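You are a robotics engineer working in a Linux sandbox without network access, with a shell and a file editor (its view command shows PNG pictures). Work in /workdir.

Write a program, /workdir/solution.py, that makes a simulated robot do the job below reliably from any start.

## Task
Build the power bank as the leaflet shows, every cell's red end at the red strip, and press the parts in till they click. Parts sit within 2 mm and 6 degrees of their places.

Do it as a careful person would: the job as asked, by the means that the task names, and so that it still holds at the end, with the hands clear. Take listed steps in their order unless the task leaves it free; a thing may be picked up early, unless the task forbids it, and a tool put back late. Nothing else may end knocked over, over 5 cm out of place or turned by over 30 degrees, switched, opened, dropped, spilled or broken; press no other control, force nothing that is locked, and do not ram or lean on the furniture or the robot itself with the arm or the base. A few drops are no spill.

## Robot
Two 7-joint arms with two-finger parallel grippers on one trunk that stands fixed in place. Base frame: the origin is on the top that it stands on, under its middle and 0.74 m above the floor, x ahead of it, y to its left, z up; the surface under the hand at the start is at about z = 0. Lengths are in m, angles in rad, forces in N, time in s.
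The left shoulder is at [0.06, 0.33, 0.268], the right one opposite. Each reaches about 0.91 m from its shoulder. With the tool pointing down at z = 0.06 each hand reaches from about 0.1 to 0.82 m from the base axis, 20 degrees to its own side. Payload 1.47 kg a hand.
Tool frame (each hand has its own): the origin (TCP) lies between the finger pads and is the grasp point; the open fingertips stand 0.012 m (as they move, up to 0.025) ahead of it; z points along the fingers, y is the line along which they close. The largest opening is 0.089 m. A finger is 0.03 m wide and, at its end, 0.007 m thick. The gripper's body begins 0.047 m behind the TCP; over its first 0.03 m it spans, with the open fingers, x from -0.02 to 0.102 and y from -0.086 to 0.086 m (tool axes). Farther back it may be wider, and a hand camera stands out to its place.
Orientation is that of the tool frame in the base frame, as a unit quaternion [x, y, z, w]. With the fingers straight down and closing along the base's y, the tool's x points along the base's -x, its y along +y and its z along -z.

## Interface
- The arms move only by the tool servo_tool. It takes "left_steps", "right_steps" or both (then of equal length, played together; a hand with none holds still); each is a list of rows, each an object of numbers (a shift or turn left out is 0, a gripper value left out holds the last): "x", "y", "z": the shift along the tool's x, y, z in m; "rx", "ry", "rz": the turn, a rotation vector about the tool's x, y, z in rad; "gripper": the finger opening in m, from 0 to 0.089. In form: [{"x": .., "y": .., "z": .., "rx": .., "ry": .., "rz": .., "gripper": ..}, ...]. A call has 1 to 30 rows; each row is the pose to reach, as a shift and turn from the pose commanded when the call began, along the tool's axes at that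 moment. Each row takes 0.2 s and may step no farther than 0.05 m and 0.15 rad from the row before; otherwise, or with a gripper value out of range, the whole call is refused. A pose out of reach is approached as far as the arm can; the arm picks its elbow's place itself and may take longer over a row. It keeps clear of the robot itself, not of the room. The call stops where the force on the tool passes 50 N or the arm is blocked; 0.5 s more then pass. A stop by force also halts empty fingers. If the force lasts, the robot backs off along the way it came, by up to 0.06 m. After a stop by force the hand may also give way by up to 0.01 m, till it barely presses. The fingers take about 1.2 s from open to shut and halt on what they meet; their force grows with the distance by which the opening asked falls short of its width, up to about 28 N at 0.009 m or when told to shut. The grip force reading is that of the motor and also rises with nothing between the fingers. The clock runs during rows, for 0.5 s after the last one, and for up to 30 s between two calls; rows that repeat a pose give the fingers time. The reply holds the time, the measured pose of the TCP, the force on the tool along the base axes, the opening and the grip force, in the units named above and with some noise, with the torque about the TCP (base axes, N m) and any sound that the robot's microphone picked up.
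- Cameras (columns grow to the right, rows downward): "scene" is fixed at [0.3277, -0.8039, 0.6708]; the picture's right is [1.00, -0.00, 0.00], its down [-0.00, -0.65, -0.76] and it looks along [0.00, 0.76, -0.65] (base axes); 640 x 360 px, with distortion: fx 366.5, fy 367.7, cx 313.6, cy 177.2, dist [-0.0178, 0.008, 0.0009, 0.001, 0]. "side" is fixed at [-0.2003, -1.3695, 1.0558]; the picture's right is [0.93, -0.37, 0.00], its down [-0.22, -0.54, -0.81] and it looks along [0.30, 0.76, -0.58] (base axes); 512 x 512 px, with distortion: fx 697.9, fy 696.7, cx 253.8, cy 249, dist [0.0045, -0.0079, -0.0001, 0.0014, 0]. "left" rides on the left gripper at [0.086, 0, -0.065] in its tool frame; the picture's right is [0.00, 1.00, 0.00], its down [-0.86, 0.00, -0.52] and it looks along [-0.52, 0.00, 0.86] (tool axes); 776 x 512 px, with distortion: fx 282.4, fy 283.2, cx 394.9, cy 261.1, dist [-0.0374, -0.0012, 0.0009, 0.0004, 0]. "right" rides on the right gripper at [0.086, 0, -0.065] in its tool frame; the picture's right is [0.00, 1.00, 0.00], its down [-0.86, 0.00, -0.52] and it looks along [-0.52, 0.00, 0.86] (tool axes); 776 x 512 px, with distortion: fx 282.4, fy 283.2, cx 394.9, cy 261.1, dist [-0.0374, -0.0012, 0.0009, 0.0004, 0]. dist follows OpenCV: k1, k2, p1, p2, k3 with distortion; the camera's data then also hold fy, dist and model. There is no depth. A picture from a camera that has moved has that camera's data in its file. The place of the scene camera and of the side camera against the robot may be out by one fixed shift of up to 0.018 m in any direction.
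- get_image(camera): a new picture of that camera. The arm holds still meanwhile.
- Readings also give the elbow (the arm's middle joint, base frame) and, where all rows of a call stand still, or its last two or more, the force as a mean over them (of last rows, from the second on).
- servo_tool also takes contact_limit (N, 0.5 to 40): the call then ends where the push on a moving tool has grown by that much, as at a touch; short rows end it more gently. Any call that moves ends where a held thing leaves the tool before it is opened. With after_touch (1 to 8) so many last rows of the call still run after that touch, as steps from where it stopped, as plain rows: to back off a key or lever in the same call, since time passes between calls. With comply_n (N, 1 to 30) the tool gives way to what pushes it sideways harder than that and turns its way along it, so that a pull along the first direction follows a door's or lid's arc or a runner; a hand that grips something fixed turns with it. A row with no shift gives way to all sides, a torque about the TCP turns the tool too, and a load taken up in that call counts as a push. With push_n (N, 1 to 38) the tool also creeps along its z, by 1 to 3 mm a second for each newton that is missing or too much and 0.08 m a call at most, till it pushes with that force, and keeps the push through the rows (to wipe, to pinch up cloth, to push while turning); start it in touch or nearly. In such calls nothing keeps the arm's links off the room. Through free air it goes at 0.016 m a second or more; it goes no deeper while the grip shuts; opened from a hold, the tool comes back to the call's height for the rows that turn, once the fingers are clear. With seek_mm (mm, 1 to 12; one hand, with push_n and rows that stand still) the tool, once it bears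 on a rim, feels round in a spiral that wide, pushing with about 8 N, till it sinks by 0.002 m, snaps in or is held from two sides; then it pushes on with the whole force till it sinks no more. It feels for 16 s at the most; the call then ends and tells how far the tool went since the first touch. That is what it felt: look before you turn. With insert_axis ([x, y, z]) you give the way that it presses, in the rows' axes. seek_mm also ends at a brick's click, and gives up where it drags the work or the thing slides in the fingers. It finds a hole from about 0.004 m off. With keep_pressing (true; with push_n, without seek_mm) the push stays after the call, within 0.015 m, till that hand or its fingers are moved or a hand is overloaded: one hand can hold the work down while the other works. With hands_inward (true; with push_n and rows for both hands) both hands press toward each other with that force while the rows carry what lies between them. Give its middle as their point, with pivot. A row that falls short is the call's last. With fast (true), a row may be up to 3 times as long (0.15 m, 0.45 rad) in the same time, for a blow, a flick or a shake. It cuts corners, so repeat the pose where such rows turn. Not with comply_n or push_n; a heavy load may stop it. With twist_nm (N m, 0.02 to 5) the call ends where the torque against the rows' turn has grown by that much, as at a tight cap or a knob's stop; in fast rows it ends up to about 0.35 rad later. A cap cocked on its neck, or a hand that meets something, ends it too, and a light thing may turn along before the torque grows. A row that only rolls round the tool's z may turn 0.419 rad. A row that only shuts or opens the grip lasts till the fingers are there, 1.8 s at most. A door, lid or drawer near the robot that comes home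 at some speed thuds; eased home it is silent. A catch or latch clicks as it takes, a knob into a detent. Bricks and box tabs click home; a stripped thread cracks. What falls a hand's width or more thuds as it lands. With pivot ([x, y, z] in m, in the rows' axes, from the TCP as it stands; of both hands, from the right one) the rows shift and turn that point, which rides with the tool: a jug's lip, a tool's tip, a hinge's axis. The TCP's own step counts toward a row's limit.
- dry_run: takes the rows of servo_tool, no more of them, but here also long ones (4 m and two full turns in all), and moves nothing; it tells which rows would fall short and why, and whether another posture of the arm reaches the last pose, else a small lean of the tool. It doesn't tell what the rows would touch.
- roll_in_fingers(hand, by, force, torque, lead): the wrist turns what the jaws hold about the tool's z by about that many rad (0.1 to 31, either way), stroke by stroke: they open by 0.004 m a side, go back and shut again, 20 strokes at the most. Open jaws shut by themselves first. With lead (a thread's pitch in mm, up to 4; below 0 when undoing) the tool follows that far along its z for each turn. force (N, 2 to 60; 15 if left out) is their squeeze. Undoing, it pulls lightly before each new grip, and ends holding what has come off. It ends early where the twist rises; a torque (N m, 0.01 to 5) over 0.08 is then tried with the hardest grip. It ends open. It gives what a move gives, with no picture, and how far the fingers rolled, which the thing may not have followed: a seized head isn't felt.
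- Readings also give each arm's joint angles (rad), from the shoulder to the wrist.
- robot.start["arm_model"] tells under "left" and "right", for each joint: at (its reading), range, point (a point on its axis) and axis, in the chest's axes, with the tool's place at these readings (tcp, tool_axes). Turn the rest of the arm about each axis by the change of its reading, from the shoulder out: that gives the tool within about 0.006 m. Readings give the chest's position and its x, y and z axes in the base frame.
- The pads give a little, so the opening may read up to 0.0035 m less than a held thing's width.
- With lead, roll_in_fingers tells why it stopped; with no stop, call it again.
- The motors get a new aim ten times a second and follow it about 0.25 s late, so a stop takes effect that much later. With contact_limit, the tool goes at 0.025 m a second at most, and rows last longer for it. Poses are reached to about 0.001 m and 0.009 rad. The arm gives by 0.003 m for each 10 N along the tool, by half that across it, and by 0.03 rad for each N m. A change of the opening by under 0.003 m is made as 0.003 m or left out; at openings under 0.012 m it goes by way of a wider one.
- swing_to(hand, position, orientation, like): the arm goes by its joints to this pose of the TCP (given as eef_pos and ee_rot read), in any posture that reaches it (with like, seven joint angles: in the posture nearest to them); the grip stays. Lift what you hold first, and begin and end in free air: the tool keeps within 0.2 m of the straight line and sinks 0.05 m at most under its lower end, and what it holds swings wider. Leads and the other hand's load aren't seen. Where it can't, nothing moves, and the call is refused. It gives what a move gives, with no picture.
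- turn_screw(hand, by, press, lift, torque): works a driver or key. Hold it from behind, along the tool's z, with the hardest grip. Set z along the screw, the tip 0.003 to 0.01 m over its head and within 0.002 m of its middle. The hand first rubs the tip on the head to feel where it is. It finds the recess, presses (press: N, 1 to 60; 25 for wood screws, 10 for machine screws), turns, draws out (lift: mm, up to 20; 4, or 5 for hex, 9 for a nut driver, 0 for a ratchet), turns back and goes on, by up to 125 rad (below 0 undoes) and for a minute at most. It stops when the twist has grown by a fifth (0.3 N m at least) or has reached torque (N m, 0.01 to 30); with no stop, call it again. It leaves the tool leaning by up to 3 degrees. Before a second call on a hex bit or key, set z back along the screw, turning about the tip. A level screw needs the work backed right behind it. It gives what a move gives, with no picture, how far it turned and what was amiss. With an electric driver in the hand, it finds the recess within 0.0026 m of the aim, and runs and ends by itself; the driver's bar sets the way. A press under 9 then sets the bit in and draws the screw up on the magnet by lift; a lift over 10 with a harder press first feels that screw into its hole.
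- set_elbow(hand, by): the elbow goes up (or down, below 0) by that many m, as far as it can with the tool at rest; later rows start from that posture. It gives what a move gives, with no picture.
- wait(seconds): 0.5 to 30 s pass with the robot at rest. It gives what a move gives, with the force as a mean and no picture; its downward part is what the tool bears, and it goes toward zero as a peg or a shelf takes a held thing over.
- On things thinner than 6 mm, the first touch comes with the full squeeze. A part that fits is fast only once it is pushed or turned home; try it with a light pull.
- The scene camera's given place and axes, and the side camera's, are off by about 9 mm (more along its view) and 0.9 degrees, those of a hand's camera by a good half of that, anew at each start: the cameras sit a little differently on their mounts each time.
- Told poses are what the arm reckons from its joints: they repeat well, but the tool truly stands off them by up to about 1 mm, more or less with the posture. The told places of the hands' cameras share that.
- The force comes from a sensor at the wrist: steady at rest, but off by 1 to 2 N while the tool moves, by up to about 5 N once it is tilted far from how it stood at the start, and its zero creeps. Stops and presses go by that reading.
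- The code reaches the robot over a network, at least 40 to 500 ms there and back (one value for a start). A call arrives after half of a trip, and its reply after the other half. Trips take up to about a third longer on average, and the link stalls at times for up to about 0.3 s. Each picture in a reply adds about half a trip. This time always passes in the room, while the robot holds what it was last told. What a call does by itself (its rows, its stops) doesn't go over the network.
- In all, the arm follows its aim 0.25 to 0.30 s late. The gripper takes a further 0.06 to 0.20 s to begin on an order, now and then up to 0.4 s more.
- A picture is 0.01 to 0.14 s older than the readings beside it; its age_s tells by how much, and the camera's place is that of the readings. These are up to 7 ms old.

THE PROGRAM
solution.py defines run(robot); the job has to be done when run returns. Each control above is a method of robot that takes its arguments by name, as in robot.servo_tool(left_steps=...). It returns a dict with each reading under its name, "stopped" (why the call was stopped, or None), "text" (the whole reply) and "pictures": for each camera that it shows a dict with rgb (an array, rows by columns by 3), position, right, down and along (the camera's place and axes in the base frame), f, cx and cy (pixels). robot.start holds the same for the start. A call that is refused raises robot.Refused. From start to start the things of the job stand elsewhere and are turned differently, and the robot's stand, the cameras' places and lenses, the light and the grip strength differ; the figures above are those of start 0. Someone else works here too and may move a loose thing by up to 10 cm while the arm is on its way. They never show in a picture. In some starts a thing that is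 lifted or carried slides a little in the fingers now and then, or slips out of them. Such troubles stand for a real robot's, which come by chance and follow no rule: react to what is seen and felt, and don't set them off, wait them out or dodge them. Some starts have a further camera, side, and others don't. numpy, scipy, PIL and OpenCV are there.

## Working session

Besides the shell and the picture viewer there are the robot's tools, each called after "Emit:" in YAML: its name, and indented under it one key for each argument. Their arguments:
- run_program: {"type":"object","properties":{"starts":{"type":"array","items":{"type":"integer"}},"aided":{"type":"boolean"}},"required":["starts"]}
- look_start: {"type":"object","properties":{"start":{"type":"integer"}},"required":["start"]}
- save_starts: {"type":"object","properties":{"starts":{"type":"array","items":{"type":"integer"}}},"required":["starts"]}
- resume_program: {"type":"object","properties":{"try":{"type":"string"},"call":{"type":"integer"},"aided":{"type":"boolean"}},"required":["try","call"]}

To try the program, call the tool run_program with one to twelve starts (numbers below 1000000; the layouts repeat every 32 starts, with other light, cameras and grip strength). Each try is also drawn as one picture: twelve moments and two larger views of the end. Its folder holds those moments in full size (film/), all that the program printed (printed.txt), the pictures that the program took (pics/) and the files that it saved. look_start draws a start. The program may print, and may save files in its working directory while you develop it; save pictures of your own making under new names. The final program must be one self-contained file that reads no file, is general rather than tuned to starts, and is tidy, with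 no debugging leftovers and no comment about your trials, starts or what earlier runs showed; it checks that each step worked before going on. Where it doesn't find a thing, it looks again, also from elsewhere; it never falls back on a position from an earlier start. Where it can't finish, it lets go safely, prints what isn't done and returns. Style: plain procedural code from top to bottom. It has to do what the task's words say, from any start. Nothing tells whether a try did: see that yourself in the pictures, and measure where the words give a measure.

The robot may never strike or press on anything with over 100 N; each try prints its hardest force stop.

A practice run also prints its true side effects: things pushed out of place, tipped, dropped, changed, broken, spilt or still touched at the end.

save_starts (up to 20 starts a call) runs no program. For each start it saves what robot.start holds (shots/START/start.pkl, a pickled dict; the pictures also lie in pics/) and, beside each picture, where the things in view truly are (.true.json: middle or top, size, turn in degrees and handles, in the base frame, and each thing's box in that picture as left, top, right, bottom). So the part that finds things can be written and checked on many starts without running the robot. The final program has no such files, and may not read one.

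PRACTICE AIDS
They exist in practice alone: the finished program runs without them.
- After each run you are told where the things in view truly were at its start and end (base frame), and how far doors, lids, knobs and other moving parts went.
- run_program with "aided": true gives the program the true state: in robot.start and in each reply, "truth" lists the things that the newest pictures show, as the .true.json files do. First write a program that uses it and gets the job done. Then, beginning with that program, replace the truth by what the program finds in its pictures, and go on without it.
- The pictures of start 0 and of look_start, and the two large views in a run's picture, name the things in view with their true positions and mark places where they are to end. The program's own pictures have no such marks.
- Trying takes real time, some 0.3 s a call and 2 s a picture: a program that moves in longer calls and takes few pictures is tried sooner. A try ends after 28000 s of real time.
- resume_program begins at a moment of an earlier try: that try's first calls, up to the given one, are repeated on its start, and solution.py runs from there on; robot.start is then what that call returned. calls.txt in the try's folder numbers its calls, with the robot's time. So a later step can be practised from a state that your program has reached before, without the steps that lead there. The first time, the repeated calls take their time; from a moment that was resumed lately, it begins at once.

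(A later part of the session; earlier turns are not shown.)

```bash
cd /workdir && cat mkd.sh && wc src/*.py && cat src/a_head.py src/k_things.py src/b_arm.py
```

```text
#!/bin/bash
/workdir/mk.sh a_head.py k_things.py b_arm.py c_see.py d_case.py e_fit.py e_loc.py f_look.py g_plan.py h_work.py y_dbg.py "$@"
    78    273   1948 src/a_head.py
   211   1102   8938 src/b_arm.py
   155    967   7614 src/c_see.py
    71    583   4345 src/d_case.py
   103    811   6171 src/e_fit.py
   211   1612  12524 src/e_loc.py
   134    853   7097 src/f_look.py
   302   2429  18241 src/g_plan.py
   434   2510  20791 src/h_work.py
   141   1463   9426 src/k_things.py
    30    129   1786 src/t_data.py
    39    134   2168 src/t_drop.py
    29    107   1689 src/t_map.py
    13    564   5976 src/t_res.py
    12     53    569 src/t_survey.py
    10     30    582 src/t_sw.py
    36    134   1935 src/t_x.py
    66    281   4770 src/y_dbg.py
  2075  14035 116570 total
"""Builds the power bank kit, guided by the two hand cameras.

Poses are 4 x 4 matrices in the base frame; lengths are in metres unless a name says mm.
"""
import itertools

import cv2
import numpy as np
from scipy.optimize import least_squares
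from scipy.spatial.transform import Rotation

MM = 0.001
HANDS = ("left", "right")
SHOULDER = {"left": np.array([0.06, 0.33]), "right": np.array([0.06, -0.33])}
OUTER_SIDE = {"left": 1, "right": -1}
TRAVEL_HEIGHT = 0.11
CARRY_HEIGHT = 0.056
ATTEMPTS = 20

# What the program has learnt so far: readings, camera corrections, places of things.
world = {}


# ---------------------------------------------------------------- poses

def wrap(angle):
    return (angle + np.pi) % (2 * np.pi) - np.pi


def pose(place=(0, 0, 0), turn=(0, 0, 0)):
    result = np.eye(4)
    result[:3, :3] = Rotation.from_rotvec(turn).as_matrix()
    result[:3, 3] = place
    return result


def flat(x, y, z, yaw):
    return pose((x, y, z), (0, 0, yaw))


def pointing_down(x, y, z, heading):
    """The tool with its fingers down and its camera toward the heading."""
    return flat(x, y, z, heading) @ np.diag([1.0, -1.0, -1.0, 1.0])


def raised(frame, by):
    return pose((0, 0, by)) @ frame


def yaw_of(frame):
    return np.arctan2(frame[1, 0], frame[0, 0])


def turn_of(frame):
    return Rotation.from_matrix(frame[:3, :3]).as_rotvec()


def apply(frame, points):
    return np.asarray(points, float) @ frame[:3, :3].T + frame[:3, 3]


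def apply_each(frames, point):
    return frames[:, :3, :3] @ point + frames[:, :3, 3]


def inverse(frame):
    return np.linalg.inv(frame)


def corners(xs, ys, zs):
    return np.array([(x, y, z) for x in xs for y in ys for z in zs], float)


def distance(first, second):
    """How far apart two poses are; a turn counts as the way of a point 0.2 m from its axis."""
    return np.linalg.norm(np.r_[first[:3, 3] - second[:3, 3], 0.2 * turn_of(inverse(first) @ second)])


# ---------------------------------------------------------------- the things

# Mixtures of red, green and blue in which a part stands out from what is round it.
TINTS = {"light": (1, 0, 0), "shade": (0, -1, 0), "red": (1, -1, 0), "orange": (1, 0, -1), "yellow": (0.5, 0.5, -1),
         "purple": (0.5, -1, 0.5), "green": (-0.3, 1, -0.7), "not orange": (-1, 0, 1)}
CELL_RADIUS = 9.2
ALONG_X, ALONG_Y = 0.0, np.pi / 2

# Each thing's frame lies in the middle of its top face (a cell's on its axis); all sizes are in mm.
#   half size, depth, peak: its extent round, below and above the frame;  heights: where the frame may lie at rest
#   top view: painted patches (paint, half size, centre), later ones on top, to be seen that far "below" the frame
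#   rims: rectangles (tint, half size, centre) of its top face that hold more of the tint than their surroundings
#   body: painted boxes; the first gives its outline, later ones lie on top, the last has its most telling paint
#   least score, least likeness: how well its top view or its body has to match;  telling: extra weight of that paint
#   alike: how many of ALIKE_TURNS leave its shape the same;  contacts: the side, along y, that has to face the cells
#   grips: (heading of the hand's camera, width, depth of the fingertips, height that they must keep in the case
#           or None where they don't fit into it, drawback)
#   holder: (half size, centre, top) of the stand that it comes on, alike on both sides
#   dip: how much it is tipped on its way in, so that one end finds its slot first
#   slack: how far it may stop short of where it is let go, and still be in its seat
THINGS = {
    "jig": {
        "half size": (126, 57), "heights": [13], "grain": 3, "least score": 0.2,
        "top view": [("wood", (126, 57), (0, 0)), ("dark", (110, 42), (0, 0))]},
    "cover": {
        "half size": (110, 42), "depth": 15.5, "peak": 21.5, "heights": [20], "grain": 3, "least score": 0.4,
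        "top view": [("orange", (110, 42), (0, 0)), ("", (45, 10), (0, 0)), ("", (9, 13.5), (83.5, 0))],
        "rims": [("orange", (110, 42), (0, 0)), ("not orange", (8.9, 13.9), (83.5, 0))],
        "body": [("orange", (110, 42, 7.75), (0, 0, -7.75)), ("", (45, 16, 0), (0, 0, 0)), ("dark", (36, 7, 0), (0, 0, 21.5)),
                 ("not orange", (8, 13, 0), (83.5, 0, 0)), ("orange", (8, 13, 0), (-83.5, 0, 0))],
        "least likeness": 0.7, "grips": [(ALONG_X, 16, -7.5, 0, 0)], "slack": 2.8, "clicks": True},
    "bar": {
        "half size": (88, 9), "depth": 3, "heights": [17, 5], "grain": 2.5, "least score": 0.45,
        "top view": [("yellow", (88, 9), (0, 0))], "rims": [("yellow", (88, 9), (0, 0))],
        "body": [("yellow", (88, 9, 1.5), (0, 0, -1.5))], "least likeness": 0.7, "alike": 4,
        "grips": [(ALONG_X, 18, 3.5, 34, 0)], "holder": ((65, 6), (0, 0), 14), "clicks": True},
    "cell": {
        "half size": (9.2, 32.5), "depth": 9.2, "peak": 8.7, "heights": [12], "grain": 2, "least score": 0.36,
        "top view": [("green", (9.2, 32.5), (0, 0)), ("red", (9.2, 4), (0, 28.5))],
        "body": [("green", (8.8, 32.5, 7), (0, 0, 0)), ("red", (8.8, 4, 7), (0, 28.5, 0)), ("green", (8.8, 24, 7), (0, -4, 0))],
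        "least likeness": 0.66, "clicks": True,
        "grips": [(ALONG_X, 65, 3, 33.5, 0), (ALONG_Y, 18.4, 2, None, 0), (ALONG_Y, 18, -2.2, None, 2)]},
    "red strip": {
        "half size": (85, 2), "depth": 17, "heights": [21], "grain": 2, "least score": 0.2,
        "top view": [("red", (85, 2), (0, 0))], "rims": [("red", (85, 2), (0, 0))],
        "body": [("red", (85, 2, 8.5), (0, 0, -8.5))], "least likeness": 0.62, "alike": 4, "contacts": -1,
        "grips": [(ALONG_X, 4, 6, 30.5, 0)], "holder": ((5, 5.5), (83, 0), 10), "dip": 0.02},
    "plate": {
        "half size": (1.5, 29), "depth": 19, "heights": [23], "grain": 2, "least score": 0.2,
        "top view": [("orange", (3, 29), (0, 0))], "below": 8, "rims": [("orange", (1.5, 29), (0, 0))],
        "body": [("orange", (1.5, 29, 9.5), (0, 0, -9.5)), ("not orange", (1.5, 5.5, 2.4), (0, 13, -12.3)),
                 ("not orange", (1.5, 5.5, 2.4), (0, -13, -12.3)), ("orange", (1.5, 29, 3), (0, 0, -3))],
        "least likeness": 0.68, "alike": 2, "grips": [(ALONG_Y, 3, 7, 31.5, 0)], "holder": ((5.5, 4), (0, 28), 10)},
    "key": {
        "half size": (10, 2), "depth": 19, "heights": [23], "grain": 1.5, "least score": 0.12,
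        "top view": [("purple", (10, 3), (0, 0))], "below": 6, "rims": [("purple", (10, 2), (0, 0))],
        "body": [("purple", (10, 2, 9.5), (0, 0, -9.5))], "least likeness": 0.6, "alike": 8,
        "grips": [(ALONG_X, 4, 6, 31, 0)], "holder": ((4, 5.5), (9.5, 0), 10)},
    "board": {
        "half size": (14, 25), "depth": 8.5, "peak": 0.7, "heights": [22.5, 10], "grain": 1.5, "least score": 0.28,
        "top view": [("navy", (14, 25), (0, 0)), ("dark", (6, 16), (-7, 0)),
                     ("grey", (6.4, 6.5), (7.6, 12.9)), ("grey", (6.4, 6.5), (7.6, -12.9))],
        "rims": [("light", (6.4, 6.5), (7.6, 12.9)), ("light", (6.4, 6.5), (7.6, -12.9))],
        "body": [("navy", (14, 25, 0.8), (0, 0, -7.7)), ("", (6, 19, 2), (-7, 0, -5)),
                 ("grey", (6.4, 6.5, 3.5), (7.6, 12.9, -3.5)), ("grey", (6.4, 6.5, 3.5), (7.6, -12.9, -3.5)),
                 ("navy", (14, 2, 0), (0, 23, -6.9))],
        "least likeness": 0.52, "grips": [(ALONG_X, 39, 4.5, 0, 0), (ALONG_Y, 28, 7.5, None, 1)],
        "holder": ((10, 20.5), (0, 0), 14), "slack": 2.3, "clicks": True},
    "display": {
        "half size": (9, 14), "depth": 8, "heights": [18, 10], "grain": 1.5, "least score": 0.3,
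        "top view": [("grey", (9, 14), (0, 0)), ("dark", (7.5, 10.5), (0, 1.2)), ("green", (9, 2), (0, -12))],
        "rims": [("light", (9, 14), (0, 0)), ("shade", (7.5, 10.7), (0, 1.2)), ("green", (9, 2.3), (0, -11.8))],
        "body": [("grey", (9, 14, 4), (0, 0, -4)), ("dark", (7.5, 10.5, 0), (0, 1.2, 0)), ("green", (9, 2, 4), (0, -12, -4))],
        "least likeness": 0.62, "grips": [(ALONG_X, 28, 4.8, 0, 0), (ALONG_Y, 18, 4.8, None, 0)], "grip shift": 4,
        "holder": ((6, 10), (0, 0), 10), "slack": 1.6, "clicks": True},
    "white strip": {
        "half size": (85, 2), "depth": 17, "heights": [21], "grain": 2, "least score": 0.18,
        "top view": [("white", (85, 2), (0, 0))], "rims": [("light", (85, 2), (0, 0))],
        "body": [("white", (85, 2, 8.5), (0, 0, -8.5))], "least likeness": 0.62, "alike": 4, "contacts": 1,
        "grips": [(ALONG_X, 4, 6, 30.5, 0)], "holder": ((5, 5.5), (83, 0), 10), "dip": 0.02},
    "lens": {
        "half size": (10, 2), "depth": 19, "heights": [23], "grain": 1.5, "least score": 0.3,
        "top view": [("white", (10, 2), (0, 0))], "rims": [("light", (10, 2), (0, 0))],
        "body": [("white", (10, 2, 9.5), (0, 0, -9.5)), ("", (5.5, 2, 5.5), (0, 0, -9.5)), ("yellow", (1.4, 2, 1.4), (0, 0, -9.5))],
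        "least likeness": 0.63, "telling": 0.35, "alike": 8,
        "grips": [(ALONG_X, 4, 6, 31, 0)], "holder": ((4, 5.5), (9.5, 0), 10)},
}
ALIKE_TURNS = [pose(turn=(0, quarters * np.pi / 2, 0)) @ flat(0, 0, 0, yaw) for quarters in (0, 2, 1, -1) for yaw in (0, np.pi)]

# The leaflet's steps: each part with the place of its frame in the case's frame, in mm.
BAYS = [-93.0 + 21.4 * k for k in range(8)]
STEPS = ([("red strip", (-18.1, 35.1, 32)), ("white strip", (-18.1, -35.1, 32)), ("board", (86, 0, 23.5)),
          ("display", (84, 0, 32)), ("plate", (105, 0, 34)), ("lens", (86, -37.5, 34)), ("key", (86, 37.5, 34))]
         + [("cell", (x, 0, 24)) for x in BAYS] + [("bar", (-18.1, 0, 36.5)), ("cover", (0, 0, 38.7))])

# The empty case in its jig, alike on both sides of its x axis: blocks (x from, x to, y from, y to, top) in mm.
CASE_BLOCKS = ([(-126, 126, 0, 57, 13), (-108, 108, 0, 40, 15), (-120, -92, 30, 51, 24), (92, 120, 30, 51, 24),
                (-108, 75, 37.5, 40, 30), (-108, -105, 0, 40, 30), (67.5, 70, 0, 40, 30), (-110, -104, 0, 13, 37),
                (66, 71, 0, 13, 37), (74, 78, 34, 41, 35), (94, 98, 34, 41, 35), (102, 108, 27, 32, 35)]
               + [(x + 9.7, x + 11.7, 0, 32, 25) for x in BAYS[:-1]])


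def box_corners(name, place):
    thing = THINGS[name]
    x, y = thing["half size"]
    return apply(place, corners((-x, x), (-y, y), (-thing["depth"], CELL_RADIUS * (name == "cell"))) * MM)


def upright(place, within=0.07):
    return place[2, 2] > np.cos(within)


def turned(name, place, turn):
    """The part's pose after a turn about its middle."""
    middle = pose((0, 0, -THINGS[name]["depth"] / 2 * MM))
    return place @ middle @ turn @ inverse(middle)


def open_seats(name):
    seats = [pose(np.multiply(place, MM)) for part, place in STEPS if part == name]
    return [seat for seat in seats if not any(np.array_equal(seat, taken) for _, taken in world["built"])]


def forget(part):
    world["loose"] = [other for other in world["loose"] if other is not part]


def to_leaflet(points):
    """How far the points are in front of where the leaflet may stand."""
    aside = np.abs(points[..., 1] - world["jig"][1][1, 3])
    return world["front"] + np.interp(aside, (0.15, 0.35), (0.085, 0.2)) - points[..., 0]


def on_bench(points, margin):
    return (np.abs(points[..., 1] - world["jig"][1][1, 3]) < 0.7 - margin) & (to_leaflet(points) > margin - 0.02)


def known_things():
    return world["loose"] + [(name, world["case"]["left"] @ seat) for name, seat in world["built"]]


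# ---------------------------------------------------------------- arms

def other_hand(hand):
    return HANDS[hand == "left"]


def measured(hand):
    reply = world["reply"]
    return pose(reply[hand + "_eef_pos"], Rotation.from_quat(reply[hand + "_ee_rot"]).as_rotvec())


def opening(hand):
    return world["reply"][hand + "_opening"]


def force_on(hand):
    return np.array(world["reply"][hand + "_wrist_force"])


def tip_reach(gap):
    """How far the fingertips stand ahead of the TCP at this opening."""
    return np.interp(gap / MM, [0, 8, 20, 30, 40, 60, 75, 89], [24.5, 25.3, 25.3, 25.1, 24.2, 21.2, 17.2, 12.2]) * MM


def rows_for(hand, poses, gap):
    back, rows, turn = inverse(world["aim"][hand]), [], np.zeros(3)
    for goal in poses:
        step = back @ goal
        short = turn_of(step)
        turn = short if np.linalg.norm(short - turn) < np.pi else short * (1 - 2 * np.pi / np.linalg.norm(short))
        rows.append(dict(zip(("x", "y", "z", "rx", "ry", "rz"), map(float, np.r_[step[:3, 3], turn]))))
        if gap is not None:
            rows[-1]["gripper"] = float(gap)
    return {hand + "_steps": rows}


def listen(text):
    """Counts the clicks of the part at hand, and the parts built in earlier that pop out again."""
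    for sound in text.partition("heard:")[2].split("\n")[0].split(","):
        if "snap" in sound:
            world["clicks"] += 1
        elif "pop" in sound and world["clicks"]:
            world["clicks"] -= 1
        elif "pop" in sound:
            world["popped"] += 1


def play(hand, poses, gap=None, **options):
    """Runs the tool through the poses; tells whether it arrived at the last one."""
    for first in range(0, len(poses), 30):
        chunk = poses[first:first + 30]
        reply = world["reply"] = world["robot"].servo_tool(**rows_for(hand, chunk, gap), **options)
        listen(reply["text"])
        goal, now = chunk[-1], measured(hand)
        miss = np.r_[now[:3, 3] - goal[:3, 3], turn_of(now @ inverse(goal))]
        # Rows count from the commanded pose: small misses are joint steps; large ones and stops have moved that pose.
        large = (np.abs(miss) > [1.5 * MM] * 3 + [0.015] * 3) | bool(reply["stopped"])
        taken = np.where(large, miss, 0.2 * miss)
        aim = pose(turn=taken[3:]) @ goal
        aim[:3, 3] = goal[:3, 3] + taken[:3]
        world["aim"][hand] = aim
        if (opening(hand) > 1.5 * MM and reply[hand + "_gripper_force"] > 5) or "left the tool" in reply["text"]:
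            world["last hold"][hand] = now
        note_move(hand, miss, reply, options)
        if reply["stopped"] or "out of reach" in reply["text"]:
            return False
    return True


def straight(start, goal, step=0.04):
    shift, turn = goal[:3, 3] - start[:3, 3], turn_of(inverse(start) @ goal)
    count = int(max(np.linalg.norm(shift) / step, np.linalg.norm(turn) / 0.13)) + 1
    return [pose(shift * k / count) @ start @ pose(turn=turn * k / count) for k in range(1, count + 1)]


def can_reach(hand, poses):
    few = poses[::-1][::len(poses) // 31 + 1][::-1]
    return "every row is in reach" in world["robot"].dry_run(**rows_for(hand, few, None))["text"]


def move(hand, goal, step=0.04, gap=None, **options):
    return play(hand, straight(world["aim"][hand], goal, step), gap, **options)


def rise(hand, height, step=0.03):
    aim = world["aim"][hand]
    return aim[2, 3] > height - 0.004 or move(hand, raised(aim, height - aim[2, 3]), step)


def give_way(hand, free, bearable):
    """Moves a little aside if the tool leans on something sideways; free is its force reading in the air."""
    sideways = (force_on(hand) - free) * (1, 1, 0)
    load = np.linalg.norm(sideways)
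    if load > bearable:
        move(hand, pose(sideways / load * np.clip(0.15 * load, 0.7, 1.8) * MM) @ world["aim"][hand])


def set_fingers(hand, gap):
    play(hand, [world["aim"][hand]], gap)
    return opening(hand)


def to_polar(hand, tool, posture):
    """Radius, bearing, height, heading against the bearing and lean of a tool pose, seen from the shoulder."""
    out = tool[:2, 3] - SHOULDER[hand]
    bearing = np.arctan2(out[1], out[0])
    axis = flat(0, 0, 0, -bearing)[:3, :3] @ tool[:3, 2]
    lean = np.cross([0, 0, -1], axis) / np.sinc(np.arccos(np.clip(-axis[2], -1, 1)) / np.pi)
    twist = yaw_of(pose(turn=-lean) @ flat(0, 0, 0, -bearing) @ tool)
    middle = -2.4 * posture
    return np.array([np.hypot(*out), bearing, tool[2, 3], middle + wrap(twist - middle), lean[0], lean[1]])


def from_polar(hand, radius, bearing, height, twist, lean_aside=0.0, lean_in=0.0):
    place = flat(*SHOULDER[hand], height, bearing) @ pose((radius, 0, 0), (lean_aside, lean_in, 0))
    return place @ pointing_down(0, 0, 0, twist)


def suits(hand, tool, posture):
    """Posture 0 is the usual one; with the wrist flipped to either side (1, -1) the tool gets nearer the arm's foot."""
    radius, bearing, _, twist, _, lean_in = to_polar(hand, tool, posture)
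    if posture == 0:
        return radius + 0.2 * min(lean_in, 0.1) >= 0.23 and abs(twist) <= 2.55
    return radius <= 0.48 and -4.85 <= twist * posture <= 0.15 and abs(bearing - 1.95 * posture) <= 2.6


def posture_for(hand, tools):
    side = 1 if to_polar(hand, tools[0], 0)[3] < 0 else -1
    for posture in (world["posture"][hand], 0, side, -side):
        if all(suits(hand, tool, posture) for tool in tools):
            return posture
    return None


def arc(hand, goal):
    """A way round the arm's own foot that keeps back from the leaflet while the tool turns."""
    start, front = world["aim"][hand], world["front"]
    inner = [pose((min(front - tool[0, 3], 0), 0, 0)) @ tool for tool in (start, goal)]
    first, last = (to_polar(hand, tool, world["posture"][hand]) for tool in inner)
    change = last - first
    length = np.linalg.norm([change[0], change[1] * max(first[0], last[0]), change[2]])
    turn = max(abs(change[1] + change[3]) + np.linalg.norm(change[4:]), abs(change[1]))
    count = int(max(length / 0.034, turn / 0.12)) + 1
    poses = straight(start, inner[0], 0.03)
    for k in range(1, count + 1):
        point = first + change * k / count
        point[0] = min(point[0], (front - SHOULDER[hand][0]) / max(np.cos(point[1]), 0.1))
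        poses += straight(poses[-1], from_polar(hand, *point), 0.045)
    return poses + straight(poses[-1], goal, 0.03)


def way_to(hand, goal):
    return straight(world["aim"][hand], goal, 0.03) if distance(world["aim"][hand], goal) < 0.11 else arc(hand, goal)


def swing(hand, tool, posture):
    _, bearing, _, twist, _, _ = to_polar(hand, tool, posture)
    if posture == 0:
        like = np.array([bearing, -0.5, 0, 2.4, 0, 1.0, -twist])
    else:
        like = np.array([bearing - 1.95 * posture, 0.37, 2.27 * posture, 2.05, 2.6 * posture, -0.89, -2.6 * posture - twist])
    like[::2] *= -OUTER_SIDE[hand]
    world["reply"] = world["robot"].swing_to(
        hand=hand, position=tool[:3, 3].tolist(), like=like.tolist(),
        orientation=Rotation.from_matrix(tool[:3, :3]).as_quat().tolist())
    world["aim"][hand], world["posture"][hand] = tool, posture
    note_swing(hand, like, tool)


def change_posture(hand, posture):
    station = from_polar(hand, 0.40, 0.7 * OUTER_SIDE[hand], 0.30, 0.0, lean_in=-0.5)
    play(hand, arc(hand, station))
    if posture and world["posture"][hand]:
        swing(hand, station, 0)
    swing(hand, station, posture)


def park(hand):
    if not world["parked"][hand]:
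        rest = from_polar(hand, 0.36, 1.45 * OUTER_SIDE[hand], 0.22, 0.0, lean_in=0.35)
        rise(hand, TRAVEL_HEIGHT)
        if not can_reach(hand, arc(hand, rest)):
            change_posture(hand, 0)
        play(hand, arc(hand, rest))
        world["parked"][hand] = True


def travel(hand, goal, gap=None, posture=None):
    """Takes the empty hand over the things on the table to a pose above them; tells whether it got there."""
    park(other_hand(hand))
    world["parked"][hand] = False
    if posture is None:
        posture = posture_for(hand, [goal]) or 0
    rise(hand, min(TRAVEL_HEIGHT, goal[2, 3]))
    if posture == world["posture"][hand] and can_reach(hand, way_to(hand, goal)):
        return play(hand, way_to(hand, goal), gap)
    rise(hand, TRAVEL_HEIGHT)
    change_posture(hand, posture)
    return can_reach(hand, arc(hand, goal)) and play(hand, arc(hand, goal), gap)


def start_up(robot):
    world.update({"robot": robot, "reply": robot.start, "clicks": 0, "popped": 0, "front": 0.40, "located": None,
                  "mount": {hand: np.zeros(6) for hand in HANDS}})
    world.update({key: {} for key in ("aim", "posture", "parked", "case", "mean case", "sighted", "last hold", "holds", "holders")})
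    world.update({key: [] for key in ("loose", "built", "ruled out", "put aside")})
    for hand in HANDS:
        swing(hand, from_polar(hand, 0.33, 0.3 * OUTER_SIDE[hand], 0.32, 0.0), 0)
        world["parked"][hand] = False
```

```bash
cd /workdir && cat src/c_see.py src/d_case.py src/e_fit.py
```

```text
# ---------------------------------------------------------------- pictures

# Hue and its tolerance in degrees, least and most saturation, least and most brightness against the table.
PAINTS = {
    "red": (355, 13, 0.33, 2, 0.15, 9),
    "orange": (18, 14, 0.3, 2, 0.2, 9),
    "wood": (32, 12, 0.2, 0.62, 0.2, 9),
    "yellow": (51, 11, 0.35, 2, 0.3, 9),
    "green": (147, 25, 0.25, 2, 0.2, 9),
    "purple": (265, 25, 0.38, 2, 0.15, 9),
    "navy": (226, 11, 0.35, 2, 0.1, 0.65),
    "blue": (205, 13, 0.35, 2, 0.3, 9),
    "white": (0, 999, -1, 0.35, 0.5, 9),
    "grey": (0, 999, -1, 0.32, 0.18, 9),
    "dark": (0, 999, -1, 0.4, -1, 0.6),
}


def share_of(paint, colours):
    """How much each pixel looks like the paint, from 0 to 1."""
    middle, tolerance, *limits = PAINTS[paint]
    hue, saturation, brightness = cv2.split(cv2.cvtColor(colours, cv2.COLOR_RGB2HSV))
    margins = [(tolerance - np.abs((hue - middle + 180) % 360 - 180)) / (0.6 * tolerance),
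               (saturation - limits[0]) / 0.15, (limits[1] - saturation) / 0.15,
               (brightness - limits[2]) / 0.15, (limits[3] - brightness) / 0.15]
    return np.clip(np.min(margins, axis=0) + 0.5, 0, 1)


def take_view(hand):
    picture = world["robot"].get_image(camera=hand)["pictures"][hand]
    told = np.eye(4)
    told[:3] = np.column_stack([picture[key] for key in ("right", "down", "along", "position")])
    return {"hand": hand, "rgb": picture["rgb"], "told": told, "tool": measured(hand), "gap": opening(hand),
            "focal": np.array([picture["f"], picture["fy"]]), "centre": np.array([picture["cx"], picture["cy"]]),
            "dist": np.array(picture["dist"], float)}


def colours_of(view):
    return view["rgb"].astype(np.float32) / world["table colour"][view["hand"]]


def camera_of(view):
    mount = world["mount"][view["hand"]]
    return view["told"] @ pose(mount[:3], mount[3:])


def project(view, points, camera=None):
    local = apply(inverse(camera_of(view) if camera is None else camera), points)
    x, y = (np.clip(local[..., k] / np.maximum(local[..., 2], 1e-4), -1.8, 1.8) for k in (0, 1))
    k1, k2, p1, p2, k3 = view["dist"]
    square = x * x + y * y
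    gain = 1 + square * (k1 + square * (k2 + square * k3))
    bent = np.stack([x * gain + 2 * p1 * x * y + p2 * (square + 2 * x * x),
                     y * gain + 2 * p2 * x * y + p1 * (square + 2 * y * y)], -1)
    return bent * view["focal"] + view["centre"]


def sample(image, pixels):
    return cv2.remap(image, pixels.astype(np.float32), None, cv2.INTER_LINEAR)


def blot(mask, view, points):
    cv2.fillConvexPoly(mask, cv2.convexHull(np.round(project(view, points)).astype(np.int32)), 0)


def unhidden(view, margin=1.5 * MM):
    """1 where the picture shows the room, 0 where it shows the gripper."""
    mask = np.ones(view["rgb"].shape[:2], np.float32)
    inner, tip, wide = view["gap"] / 2 - margin, tip_reach(view["gap"]) + margin, 0.015 + margin
    for side in (-1, 1):
        outer = inner + 2 * margin
        finger = np.r_[corners((-wide, wide), (side * inner, side * (outer + 0.008)), [tip]),
                       corners((-wide, wide), (side * inner, side * (outer + 0.014)), [tip - 0.04])]
        knuckle = corners((-wide, wide), (side * inner, side * (outer + 0.03)), (tip - 0.036, tip - 0.07))
        blot(mask, view, apply(view["tool"], finger))
        blot(mask, view, apply(view["tool"], knuckle))
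    blot(mask, view, apply(view["tool"], corners([0.03], (-0.07, 0, 0.07), (-0.044 + margin, -0.07))))
    return mask


def grid(frame, half_size, step):
    xs, ys = (np.arange(-round(half / step), round(half / step) + 1) * step for half in half_size)
    return apply(frame, np.stack([*np.meshgrid(xs, ys), np.zeros((len(ys), len(xs)))], -1))


def table_colour(views):
    """The table is grey and fills most of the working area: that gives a camera's colour cast and brightness."""
    points = grid(flat(0.28, 0, 0, 0), (0.2, 0.5), 0.008)
    pixels = [sample(view["rgb"], project(view, points))[sample(unhidden(view, 0.008), project(view, points)) > 0.9]
              for view in views]
    logs = np.log(np.concatenate(pixels) + 1.0)
    logs = logs[logs.min(1) > np.log(45)]
    tint = logs - logs.mean(1, keepdims=True)
    cast = np.zeros(3)
    for tolerance in (0.25, 0.12, 0.06):
        near = np.abs(tint - cast).max(1) < tolerance
        cast = np.median(tint[near], axis=0)
    return np.exp(cast + np.median(logs[near].mean(1))).astype(np.float32)


def paint_maps(views, points, paints):
    """The share of each paint at the points, as a mean over the views that counts near and steep ones most."""
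    sums, total = np.zeros((len(paints), *points.shape[:2]), np.float32), 1e-3
    for view in views:
        pixels, offset = project(view, points), camera_of(view)[:3, 3] - points
        weight = sample(unhidden(view, 0.004), pixels) * (offset[..., 2] / (offset ** 2).sum(-1)) ** 2
        colours = sample(colours_of(view), pixels)
        sums += [weight * share_of(paint, colours) for paint in paints]
        total = total + weight
    return (sums / total).astype(np.float32)


def top_view_kernel(thing, paint, yaw, extent):
    """Weights that give the paint's mean share on the thing, turned by the yaw, less its share round it."""
    local = grid(flat(0, 0, 0, -yaw), (extent, extent), thing["grain"] * MM)[..., :2] / MM
    box = lambda half, centre: np.clip((half - np.abs(local - centre)) / thing["grain"] + 0.5, 0, 1).prod(-1)
    shape = np.zeros(local.shape[:2])
    for patch_paint, half, centre in thing["top view"]:
        shape += box(half, centre) * ((patch_paint == paint) - shape)
    rest = box(np.add(thing["half size"], 8), 0) - shape
    thin = min(thing["half size"]) < 3
    return (shape / shape.sum() - (1.8 if thin else 1) * rest / rest.sum()).astype(np.float32)


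def find(name, views, middle, half_size, count=1, taken=(), yaws=None):
    """Slides and turns the thing's top view over an area; gives its likeliest poses outside the things already taken."""
    thing = THINGS[name]
    step, extent = thing["grain"] * MM, (np.hypot(*thing["half size"]) + 12) * MM
    paints = sorted({patch[0] for patch in thing["top view"]} & set(PAINTS))
    points = grid(flat(*middle, 0, 0), np.add(half_size, extent), step)
    if yaws is None:
        yaws = np.linspace(0, 2 * np.pi, 8 * int(np.clip(0.5 * extent / step, 4, 15)), endpoint=False)
        yaws = yaws[:len(yaws) // 2] if "alike" in thing else yaws
    best, best_rest = np.full(points.shape[:2], -9.0), np.zeros((*points.shape[:2], 2))
    for height in thing["heights"]:
        maps = paint_maps(views, points + (0, 0, (height - thing.get("below", 0)) * MM), paints)
        for yaw in yaws:
            score = np.mean([cv2.filter2D(shares, -1, top_view_kernel(thing, paint, yaw, extent), borderType=cv2.BORDER_CONSTANT)
                             for paint, shares in zip(paints, maps)], axis=0)
            best_rest[score > best] = height * MM, yaw
            best = np.maximum(best, score)
    best[(np.abs(points[..., :2] - middle) > half_size).any(-1)] = -9
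    found, taken = [], list(taken)
    while len(found) < count:
        for other, place in taken:
            best[(np.abs(apply(inverse(place), points)[..., :2]) / MM < np.add(THINGS[other]["half size"], 6)).all(-1)] = -9
        at = np.unravel_index(best.argmax(), best.shape)
        if best[at] < thing["least score"]:
            break
        found.append(flat(*points[at][:2], *best_rest[at]))
        note_score(name, best[at], found[-1])
        taken = [(name, found[-1])]
    return found


# ---------------------------------------------------------------- the case

# Printed marks on the case's floor and the screws of its jig, in mm in the case's frame.
MARKS = ([("plus", x, 22, 14.3) for x in BAYS] + [("minus", x, -22, 14.3) for x in BAYS]
         + [("screw", x, y, 12.3) for x in (-60, 60) for y in (-51, 51)])
MARK_PLACES = np.array([mark[1:] for mark in MARKS]) * MM


def sight_marks(view, case, reach, clear):
    """Looks for the marks near where this pose of the case has them; gives their numbers and pixels."""
    step = 0.4 * MM
    plane = raised(case, 0.015)
    points = grid(plane, (0.125, 0.08), step)
    pixels = project(view, points)
    logs, seen = np.log(sample(colours_of(view), pixels) + 0.06), sample(clear, pixels)
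    x, y = np.abs(grid(np.eye(4), (5.6 * MM, 5.6 * MM), step)[..., :2] / MM).transpose(2, 0, 1)
    stroke = np.clip(np.minimum(4.1 - x, 1.1 - y) / 0.4 + 0.5, 0, 1)
    looks = {"plus": (logs[..., 0] - logs[..., 1], np.maximum(stroke, stroke.T)),
             "minus": (logs.mean(-1), stroke[6:-6]),
             "screw": (logs[..., 2], np.clip((3.5 - np.hypot(x, y)) / 0.4 + 0.5, 0, 1))}
    matches = {}
    for kind, (channel, shape) in looks.items():
        shape = cv2.GaussianBlur(shape.astype(np.float32), (0, 0), 1.0)
        match = np.nan_to_num(cv2.matchTemplate(channel, shape, cv2.TM_CCOEFF_NORMED))
        match = np.pad(match, [(size // 2, size // 2) for size in shape.shape])
        matches[kind] = np.clip(match, 0, 1) * (cv2.erode(seen, np.ones((21, 21))) > 0.9)
    eye = apply(inverse(plane), camera_of(view)[:3, 3])
    rays = MARK_PLACES - [0, 0, 0.015] - eye
    expected = np.round((eye - rays * eye[2] / rays[:, 2:])[:, 1::-1] / step).astype(int) + np.array(seen.shape) // 2
    window = lambda image, at, half: image[at[0] - half:at[0] + half + 1, at[1] - half:at[1] + half + 1]
    peak = lambda image: np.array(np.unravel_index(image.argmax(), image.shape)) - image.shape[0] // 2
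    votes = {kind: cv2.dilate(match ** 4, np.ones((7, 7))) + 0.1 * match ** 4 for kind, match in matches.items()}
    expected += peak(sum(window(votes[mark[0]], at, int(reach / step)) for mark, at in zip(MARKS, expected)))
    numbers, places = [], []
    for number, (mark, at) in enumerate(zip(MARKS, expected)):
        near = window(matches[mark[0]], at + peak(window(matches[mark[0]], at, 7)), 1)
        if near[1, 1] > 0.78 and near[1, 1] == near.max() and near.min() > 0:
            at = at + peak(window(matches[mark[0]], at, 7))
            fine = [0.5 * (a - c) / (a - 2 * b + c - 1e-9) for a, b, c in (near[1], near[:, 1])]
            numbers.append(number)
            places.append(points[at[0], at[1]] + plane[:3, :2] @ fine * step)
    return numbers, project(view, np.reshape(places, (-1, 3)))


def fit_case(view, case, reach, clear=None):
    """The pose of the case as this one view has it, and the marks that agree with it."""
    clear = unhidden(view) if clear is None else clear
    numbers, pixels = sight_marks(view, case, reach, clear)
    moved = lambda change: case @ pose(change[:3], change[3:])
    misses = lambda change: project(view, apply(moved(change), MARK_PLACES[numbers])) - pixels
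    doubt = np.array([2, 2, 0.12, 0.4, 0.4, 2.5]) * reach
    change = least_squares(lambda x: np.r_[misses(x).ravel() / 0.3, x / doubt], np.zeros(6), loss="soft_l1", x_scale=doubt).x
    good = np.linalg.norm(misses(change), axis=1) < 1.2
    return moved(change), np.array(numbers, int)[good], pixels[good]


def calibrate(hand, sightings, case):
    """Solves for the camera's true place on its mount and for the case; each view may be a little off besides."""
    def misses(x):
        places, result = apply(flat(x[6], x[7], 0, x[8]), MARK_PLACES), [x[:3] / 0.01, x[3:6] / 0.01]
        for (view, numbers, pixels), slack in zip(sightings, x[9:].reshape(-1, 6)):
            camera = view["told"] @ pose(x[:3] + slack[:3], x[3:6] + slack[3:])
            result += [(project(view, places[numbers], camera) - pixels).ravel() / 0.2, slack[:3] / 0.0004, slack[3:] / 0.001]
        return np.concatenate(result)

    first = np.r_[world["mount"][hand], case[:2, 3], yaw_of(case), np.zeros(6 * len(sightings))]
    x = least_squares(misses, first, loss="soft_l1", x_scale=MM).x
    world["mount"][hand] = x[:6]
    return flat(x[6], x[7], 0, x[8])


# ---------------------------------------------------------------- fine places of the parts

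def cell_edges(eye):
    """A cell's flanks as seen from the eye, its far end and the border of its red end."""
    toward = np.arctan2(eye[0], eye[2])
    spread = np.arccos(min(CELL_RADIUS / np.hypot(eye[0], eye[2]), 1))
    outward = lambda angle: np.array([np.sin(angle), 0, np.cos(angle)])
    edges = [("green", CELL_RADIUS * outward(toward + side * spread) + (0, y, 0), outward(toward + side * spread))
             for side in (-1, 1) for y in np.linspace(-29, 21, 14)]
    for angle in toward + np.linspace(-0.8, 0.8, 6):
        edges.append(("red", CELL_RADIUS * outward(angle) + (0, 24.1, 0), (0, -1, 0)))
        edges.append(("green", CELL_RADIUS * outward(angle) + (0, -32.5, 0), (0, -1, 0)))
    return edges


def rim_edges(name):
    edges = []
    for tint, half, centre in THINGS[name]["rims"]:
        for axis in (0, 1):
            along = half[1 - axis] - min(1.5, 0.5 * half[1 - axis])
            for side in (-1, 1):
                for offset in np.linspace(-along, along, int(np.clip(along, 4, 14))):
                    point, normal = np.r_[centre, 0.0], np.zeros(3)
                    point[axis] += side * half[axis]
                    point[1 - axis] += offset
                    normal[axis] = side
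                    edges.append((tint, point, normal))
    return edges


def contrast(colours, tints, pixels, normals):
    """How much more of its tint each edge point has a pixel inside than a pixel outside."""
    inside, outside = (sample(colours, pixels + side * normals) for side in (-1, 1))
    return ((inside - outside) * tints).sum(-1) / ((inside + outside).mean(-1) + 0.25)


def fit_edges(name, views, guess, frame, search, doubt, margin=1.5 * MM):
    """Moves the part from the guess till its edges lie on those in the views.

    search and doubt give, for shifts and turns about the frame's axes, how far to try and how far the guess
    may be off. Gives the pose and the share of the edge points in sight that agree with it.
    """
    moved = lambda change: frame @ pose(change[:3], change[3:6]) @ inverse(frame) @ guess
    seen = []
    for view in views:
        eye = apply(inverse(guess), camera_of(view)[:3, 3]) / MM
        tints, points, normals = zip(*(cell_edges(eye) if name == "cell" else rim_edges(name)))
        points, normals = np.array(points) * MM, np.array(normals, float)
        pixels, ahead = (project(view, apply(guess, points + shift * normals)) for shift in (0, MM))
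        along = np.cross(normals, [0, 0, 1]) if name != "cell" else np.where(normals[:, 1:2] == 0, [0, 1, 0], np.cross(points, [0, 1, 0]) * 100)
        tangent = project(view, apply(guess, points + MM * along)) - pixels
        across = tangent[:, ::-1] * [1, -1] / np.linalg.norm(tangent, axis=1, keepdims=True)
        across *= np.sign((across * (ahead - pixels)).sum(1, keepdims=True))
        clear = sample(unhidden(view, margin), pixels[None])[0] > 0.99
        if clear.any():
            colours = cv2.GaussianBlur(colours_of(view), (0, 0), 0.6)
            seen.append((view, colours, np.array([TINTS[tint] for tint in tints])[clear], points[clear], across[clear]))
    if not seen:
        return guess, 0.0

    lever = max(THINGS[name]["half size"]) * MM
    steps = [0.8 * MM] * 3 + [0.8 * MM / lever] * 3
    ranges = [np.arange(-int(span / step), int(span / step) + 1) * step for span, step in zip(search, steps)]
    changes = np.stack(np.meshgrid(*ranges), -1).reshape(-1, 6)
    turns = Rotation.from_rotvec(changes[:, 3:]).as_matrix()
    score = -0.02 * ((changes / np.maximum(doubt, search)) ** 2).sum(1)
    for view, colours, tints, points, across in seen:
        tried = apply(inverse(frame) @ guess, points) @ turns.transpose(0, 2, 1) + changes[:, None, :3]
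        score += np.tanh(contrast(colours, tints, project(view, apply(frame, tried)), 1.3 * across) / 0.2).sum(1) / 3
    change = changes[score.argmax()]

    # Further unknowns: how far blur moves all edges outward, and a shift of each view but the last,
    # as the arm's own errors change with its pose.
    offsets = np.arange(-3, 3.01, 0.25)
    unknowns = np.r_[change, np.zeros(1 + 3 * len(seen))]
    scale = np.r_[doubt, 1.0, np.full(3 * len(seen) - 3, 0.15 * MM), np.full(3, 1e-6)]
    edge_pixels = lambda x: [project(view, apply(moved(x), points) + slack)
                             for (view, _, _, points, _), slack in zip(seen, x[7:].reshape(-1, 3))]
    for _ in range(2):
        targets = []
        for pixels, (_, colours, tints, _, across) in zip(edge_pixels(unknowns), seen):
            profile = contrast(colours, tints, pixels + offsets[:, None, None] * across, across)
            strength = profile.max(0)
            crest = np.maximum(profile - 0.7 * strength, 0) + 1e-9
            sharp = (strength > 0.04) & (np.abs(offsets[profile.argmax(0)]) < 3)
            targets.append(((pixels * across).sum(1) + offsets @ crest / crest.sum(0), sharp))
        misses = lambda x: np.concatenate([((pixels * sight[4]).sum(1) + x[6] - target)[sharp]
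                                           for pixels, sight, (target, sharp) in zip(edge_pixels(x), seen, targets)])
        unknowns = least_squares(lambda x: np.r_[misses(x) / 1.2, x / scale], unknowns, loss="soft_l1", x_scale=scale).x
    note_fit(name, seen, targets, moved(unknowns))
    return moved(unknowns), (np.abs(misses(unknowns)) < 1.3).sum() / sum(len(sharp) for _, sharp in targets)


def fit_resting(name, views, guess, heights):
    half_size, loosely = THINGS[name]["half size"], name in ("cell", "cover")
    tilt, lengthwise = 0.015 if loosely else 0.003, (16 if half_size[0] > 80 else 6) * MM
    search = [lengthwise, 6 * MM, 0, 0, 0, 3 / max(half_size)]
    doubt = np.array([lengthwise, 6 * MM, (3 if loosely else 1.5) * MM, tilt, 1e-4 if name == "cell" else tilt, 0.2])
    guesses = [flat(*guess[:2, 3], height * MM, yaw_of(guess)) for height in heights]
    place, support = max((fit_edges(name, views, guess, guess, search, doubt) for guess in guesses), key=lambda fit: fit[1])
    return flat(*place[:3, 3], yaw_of(place)), support
```

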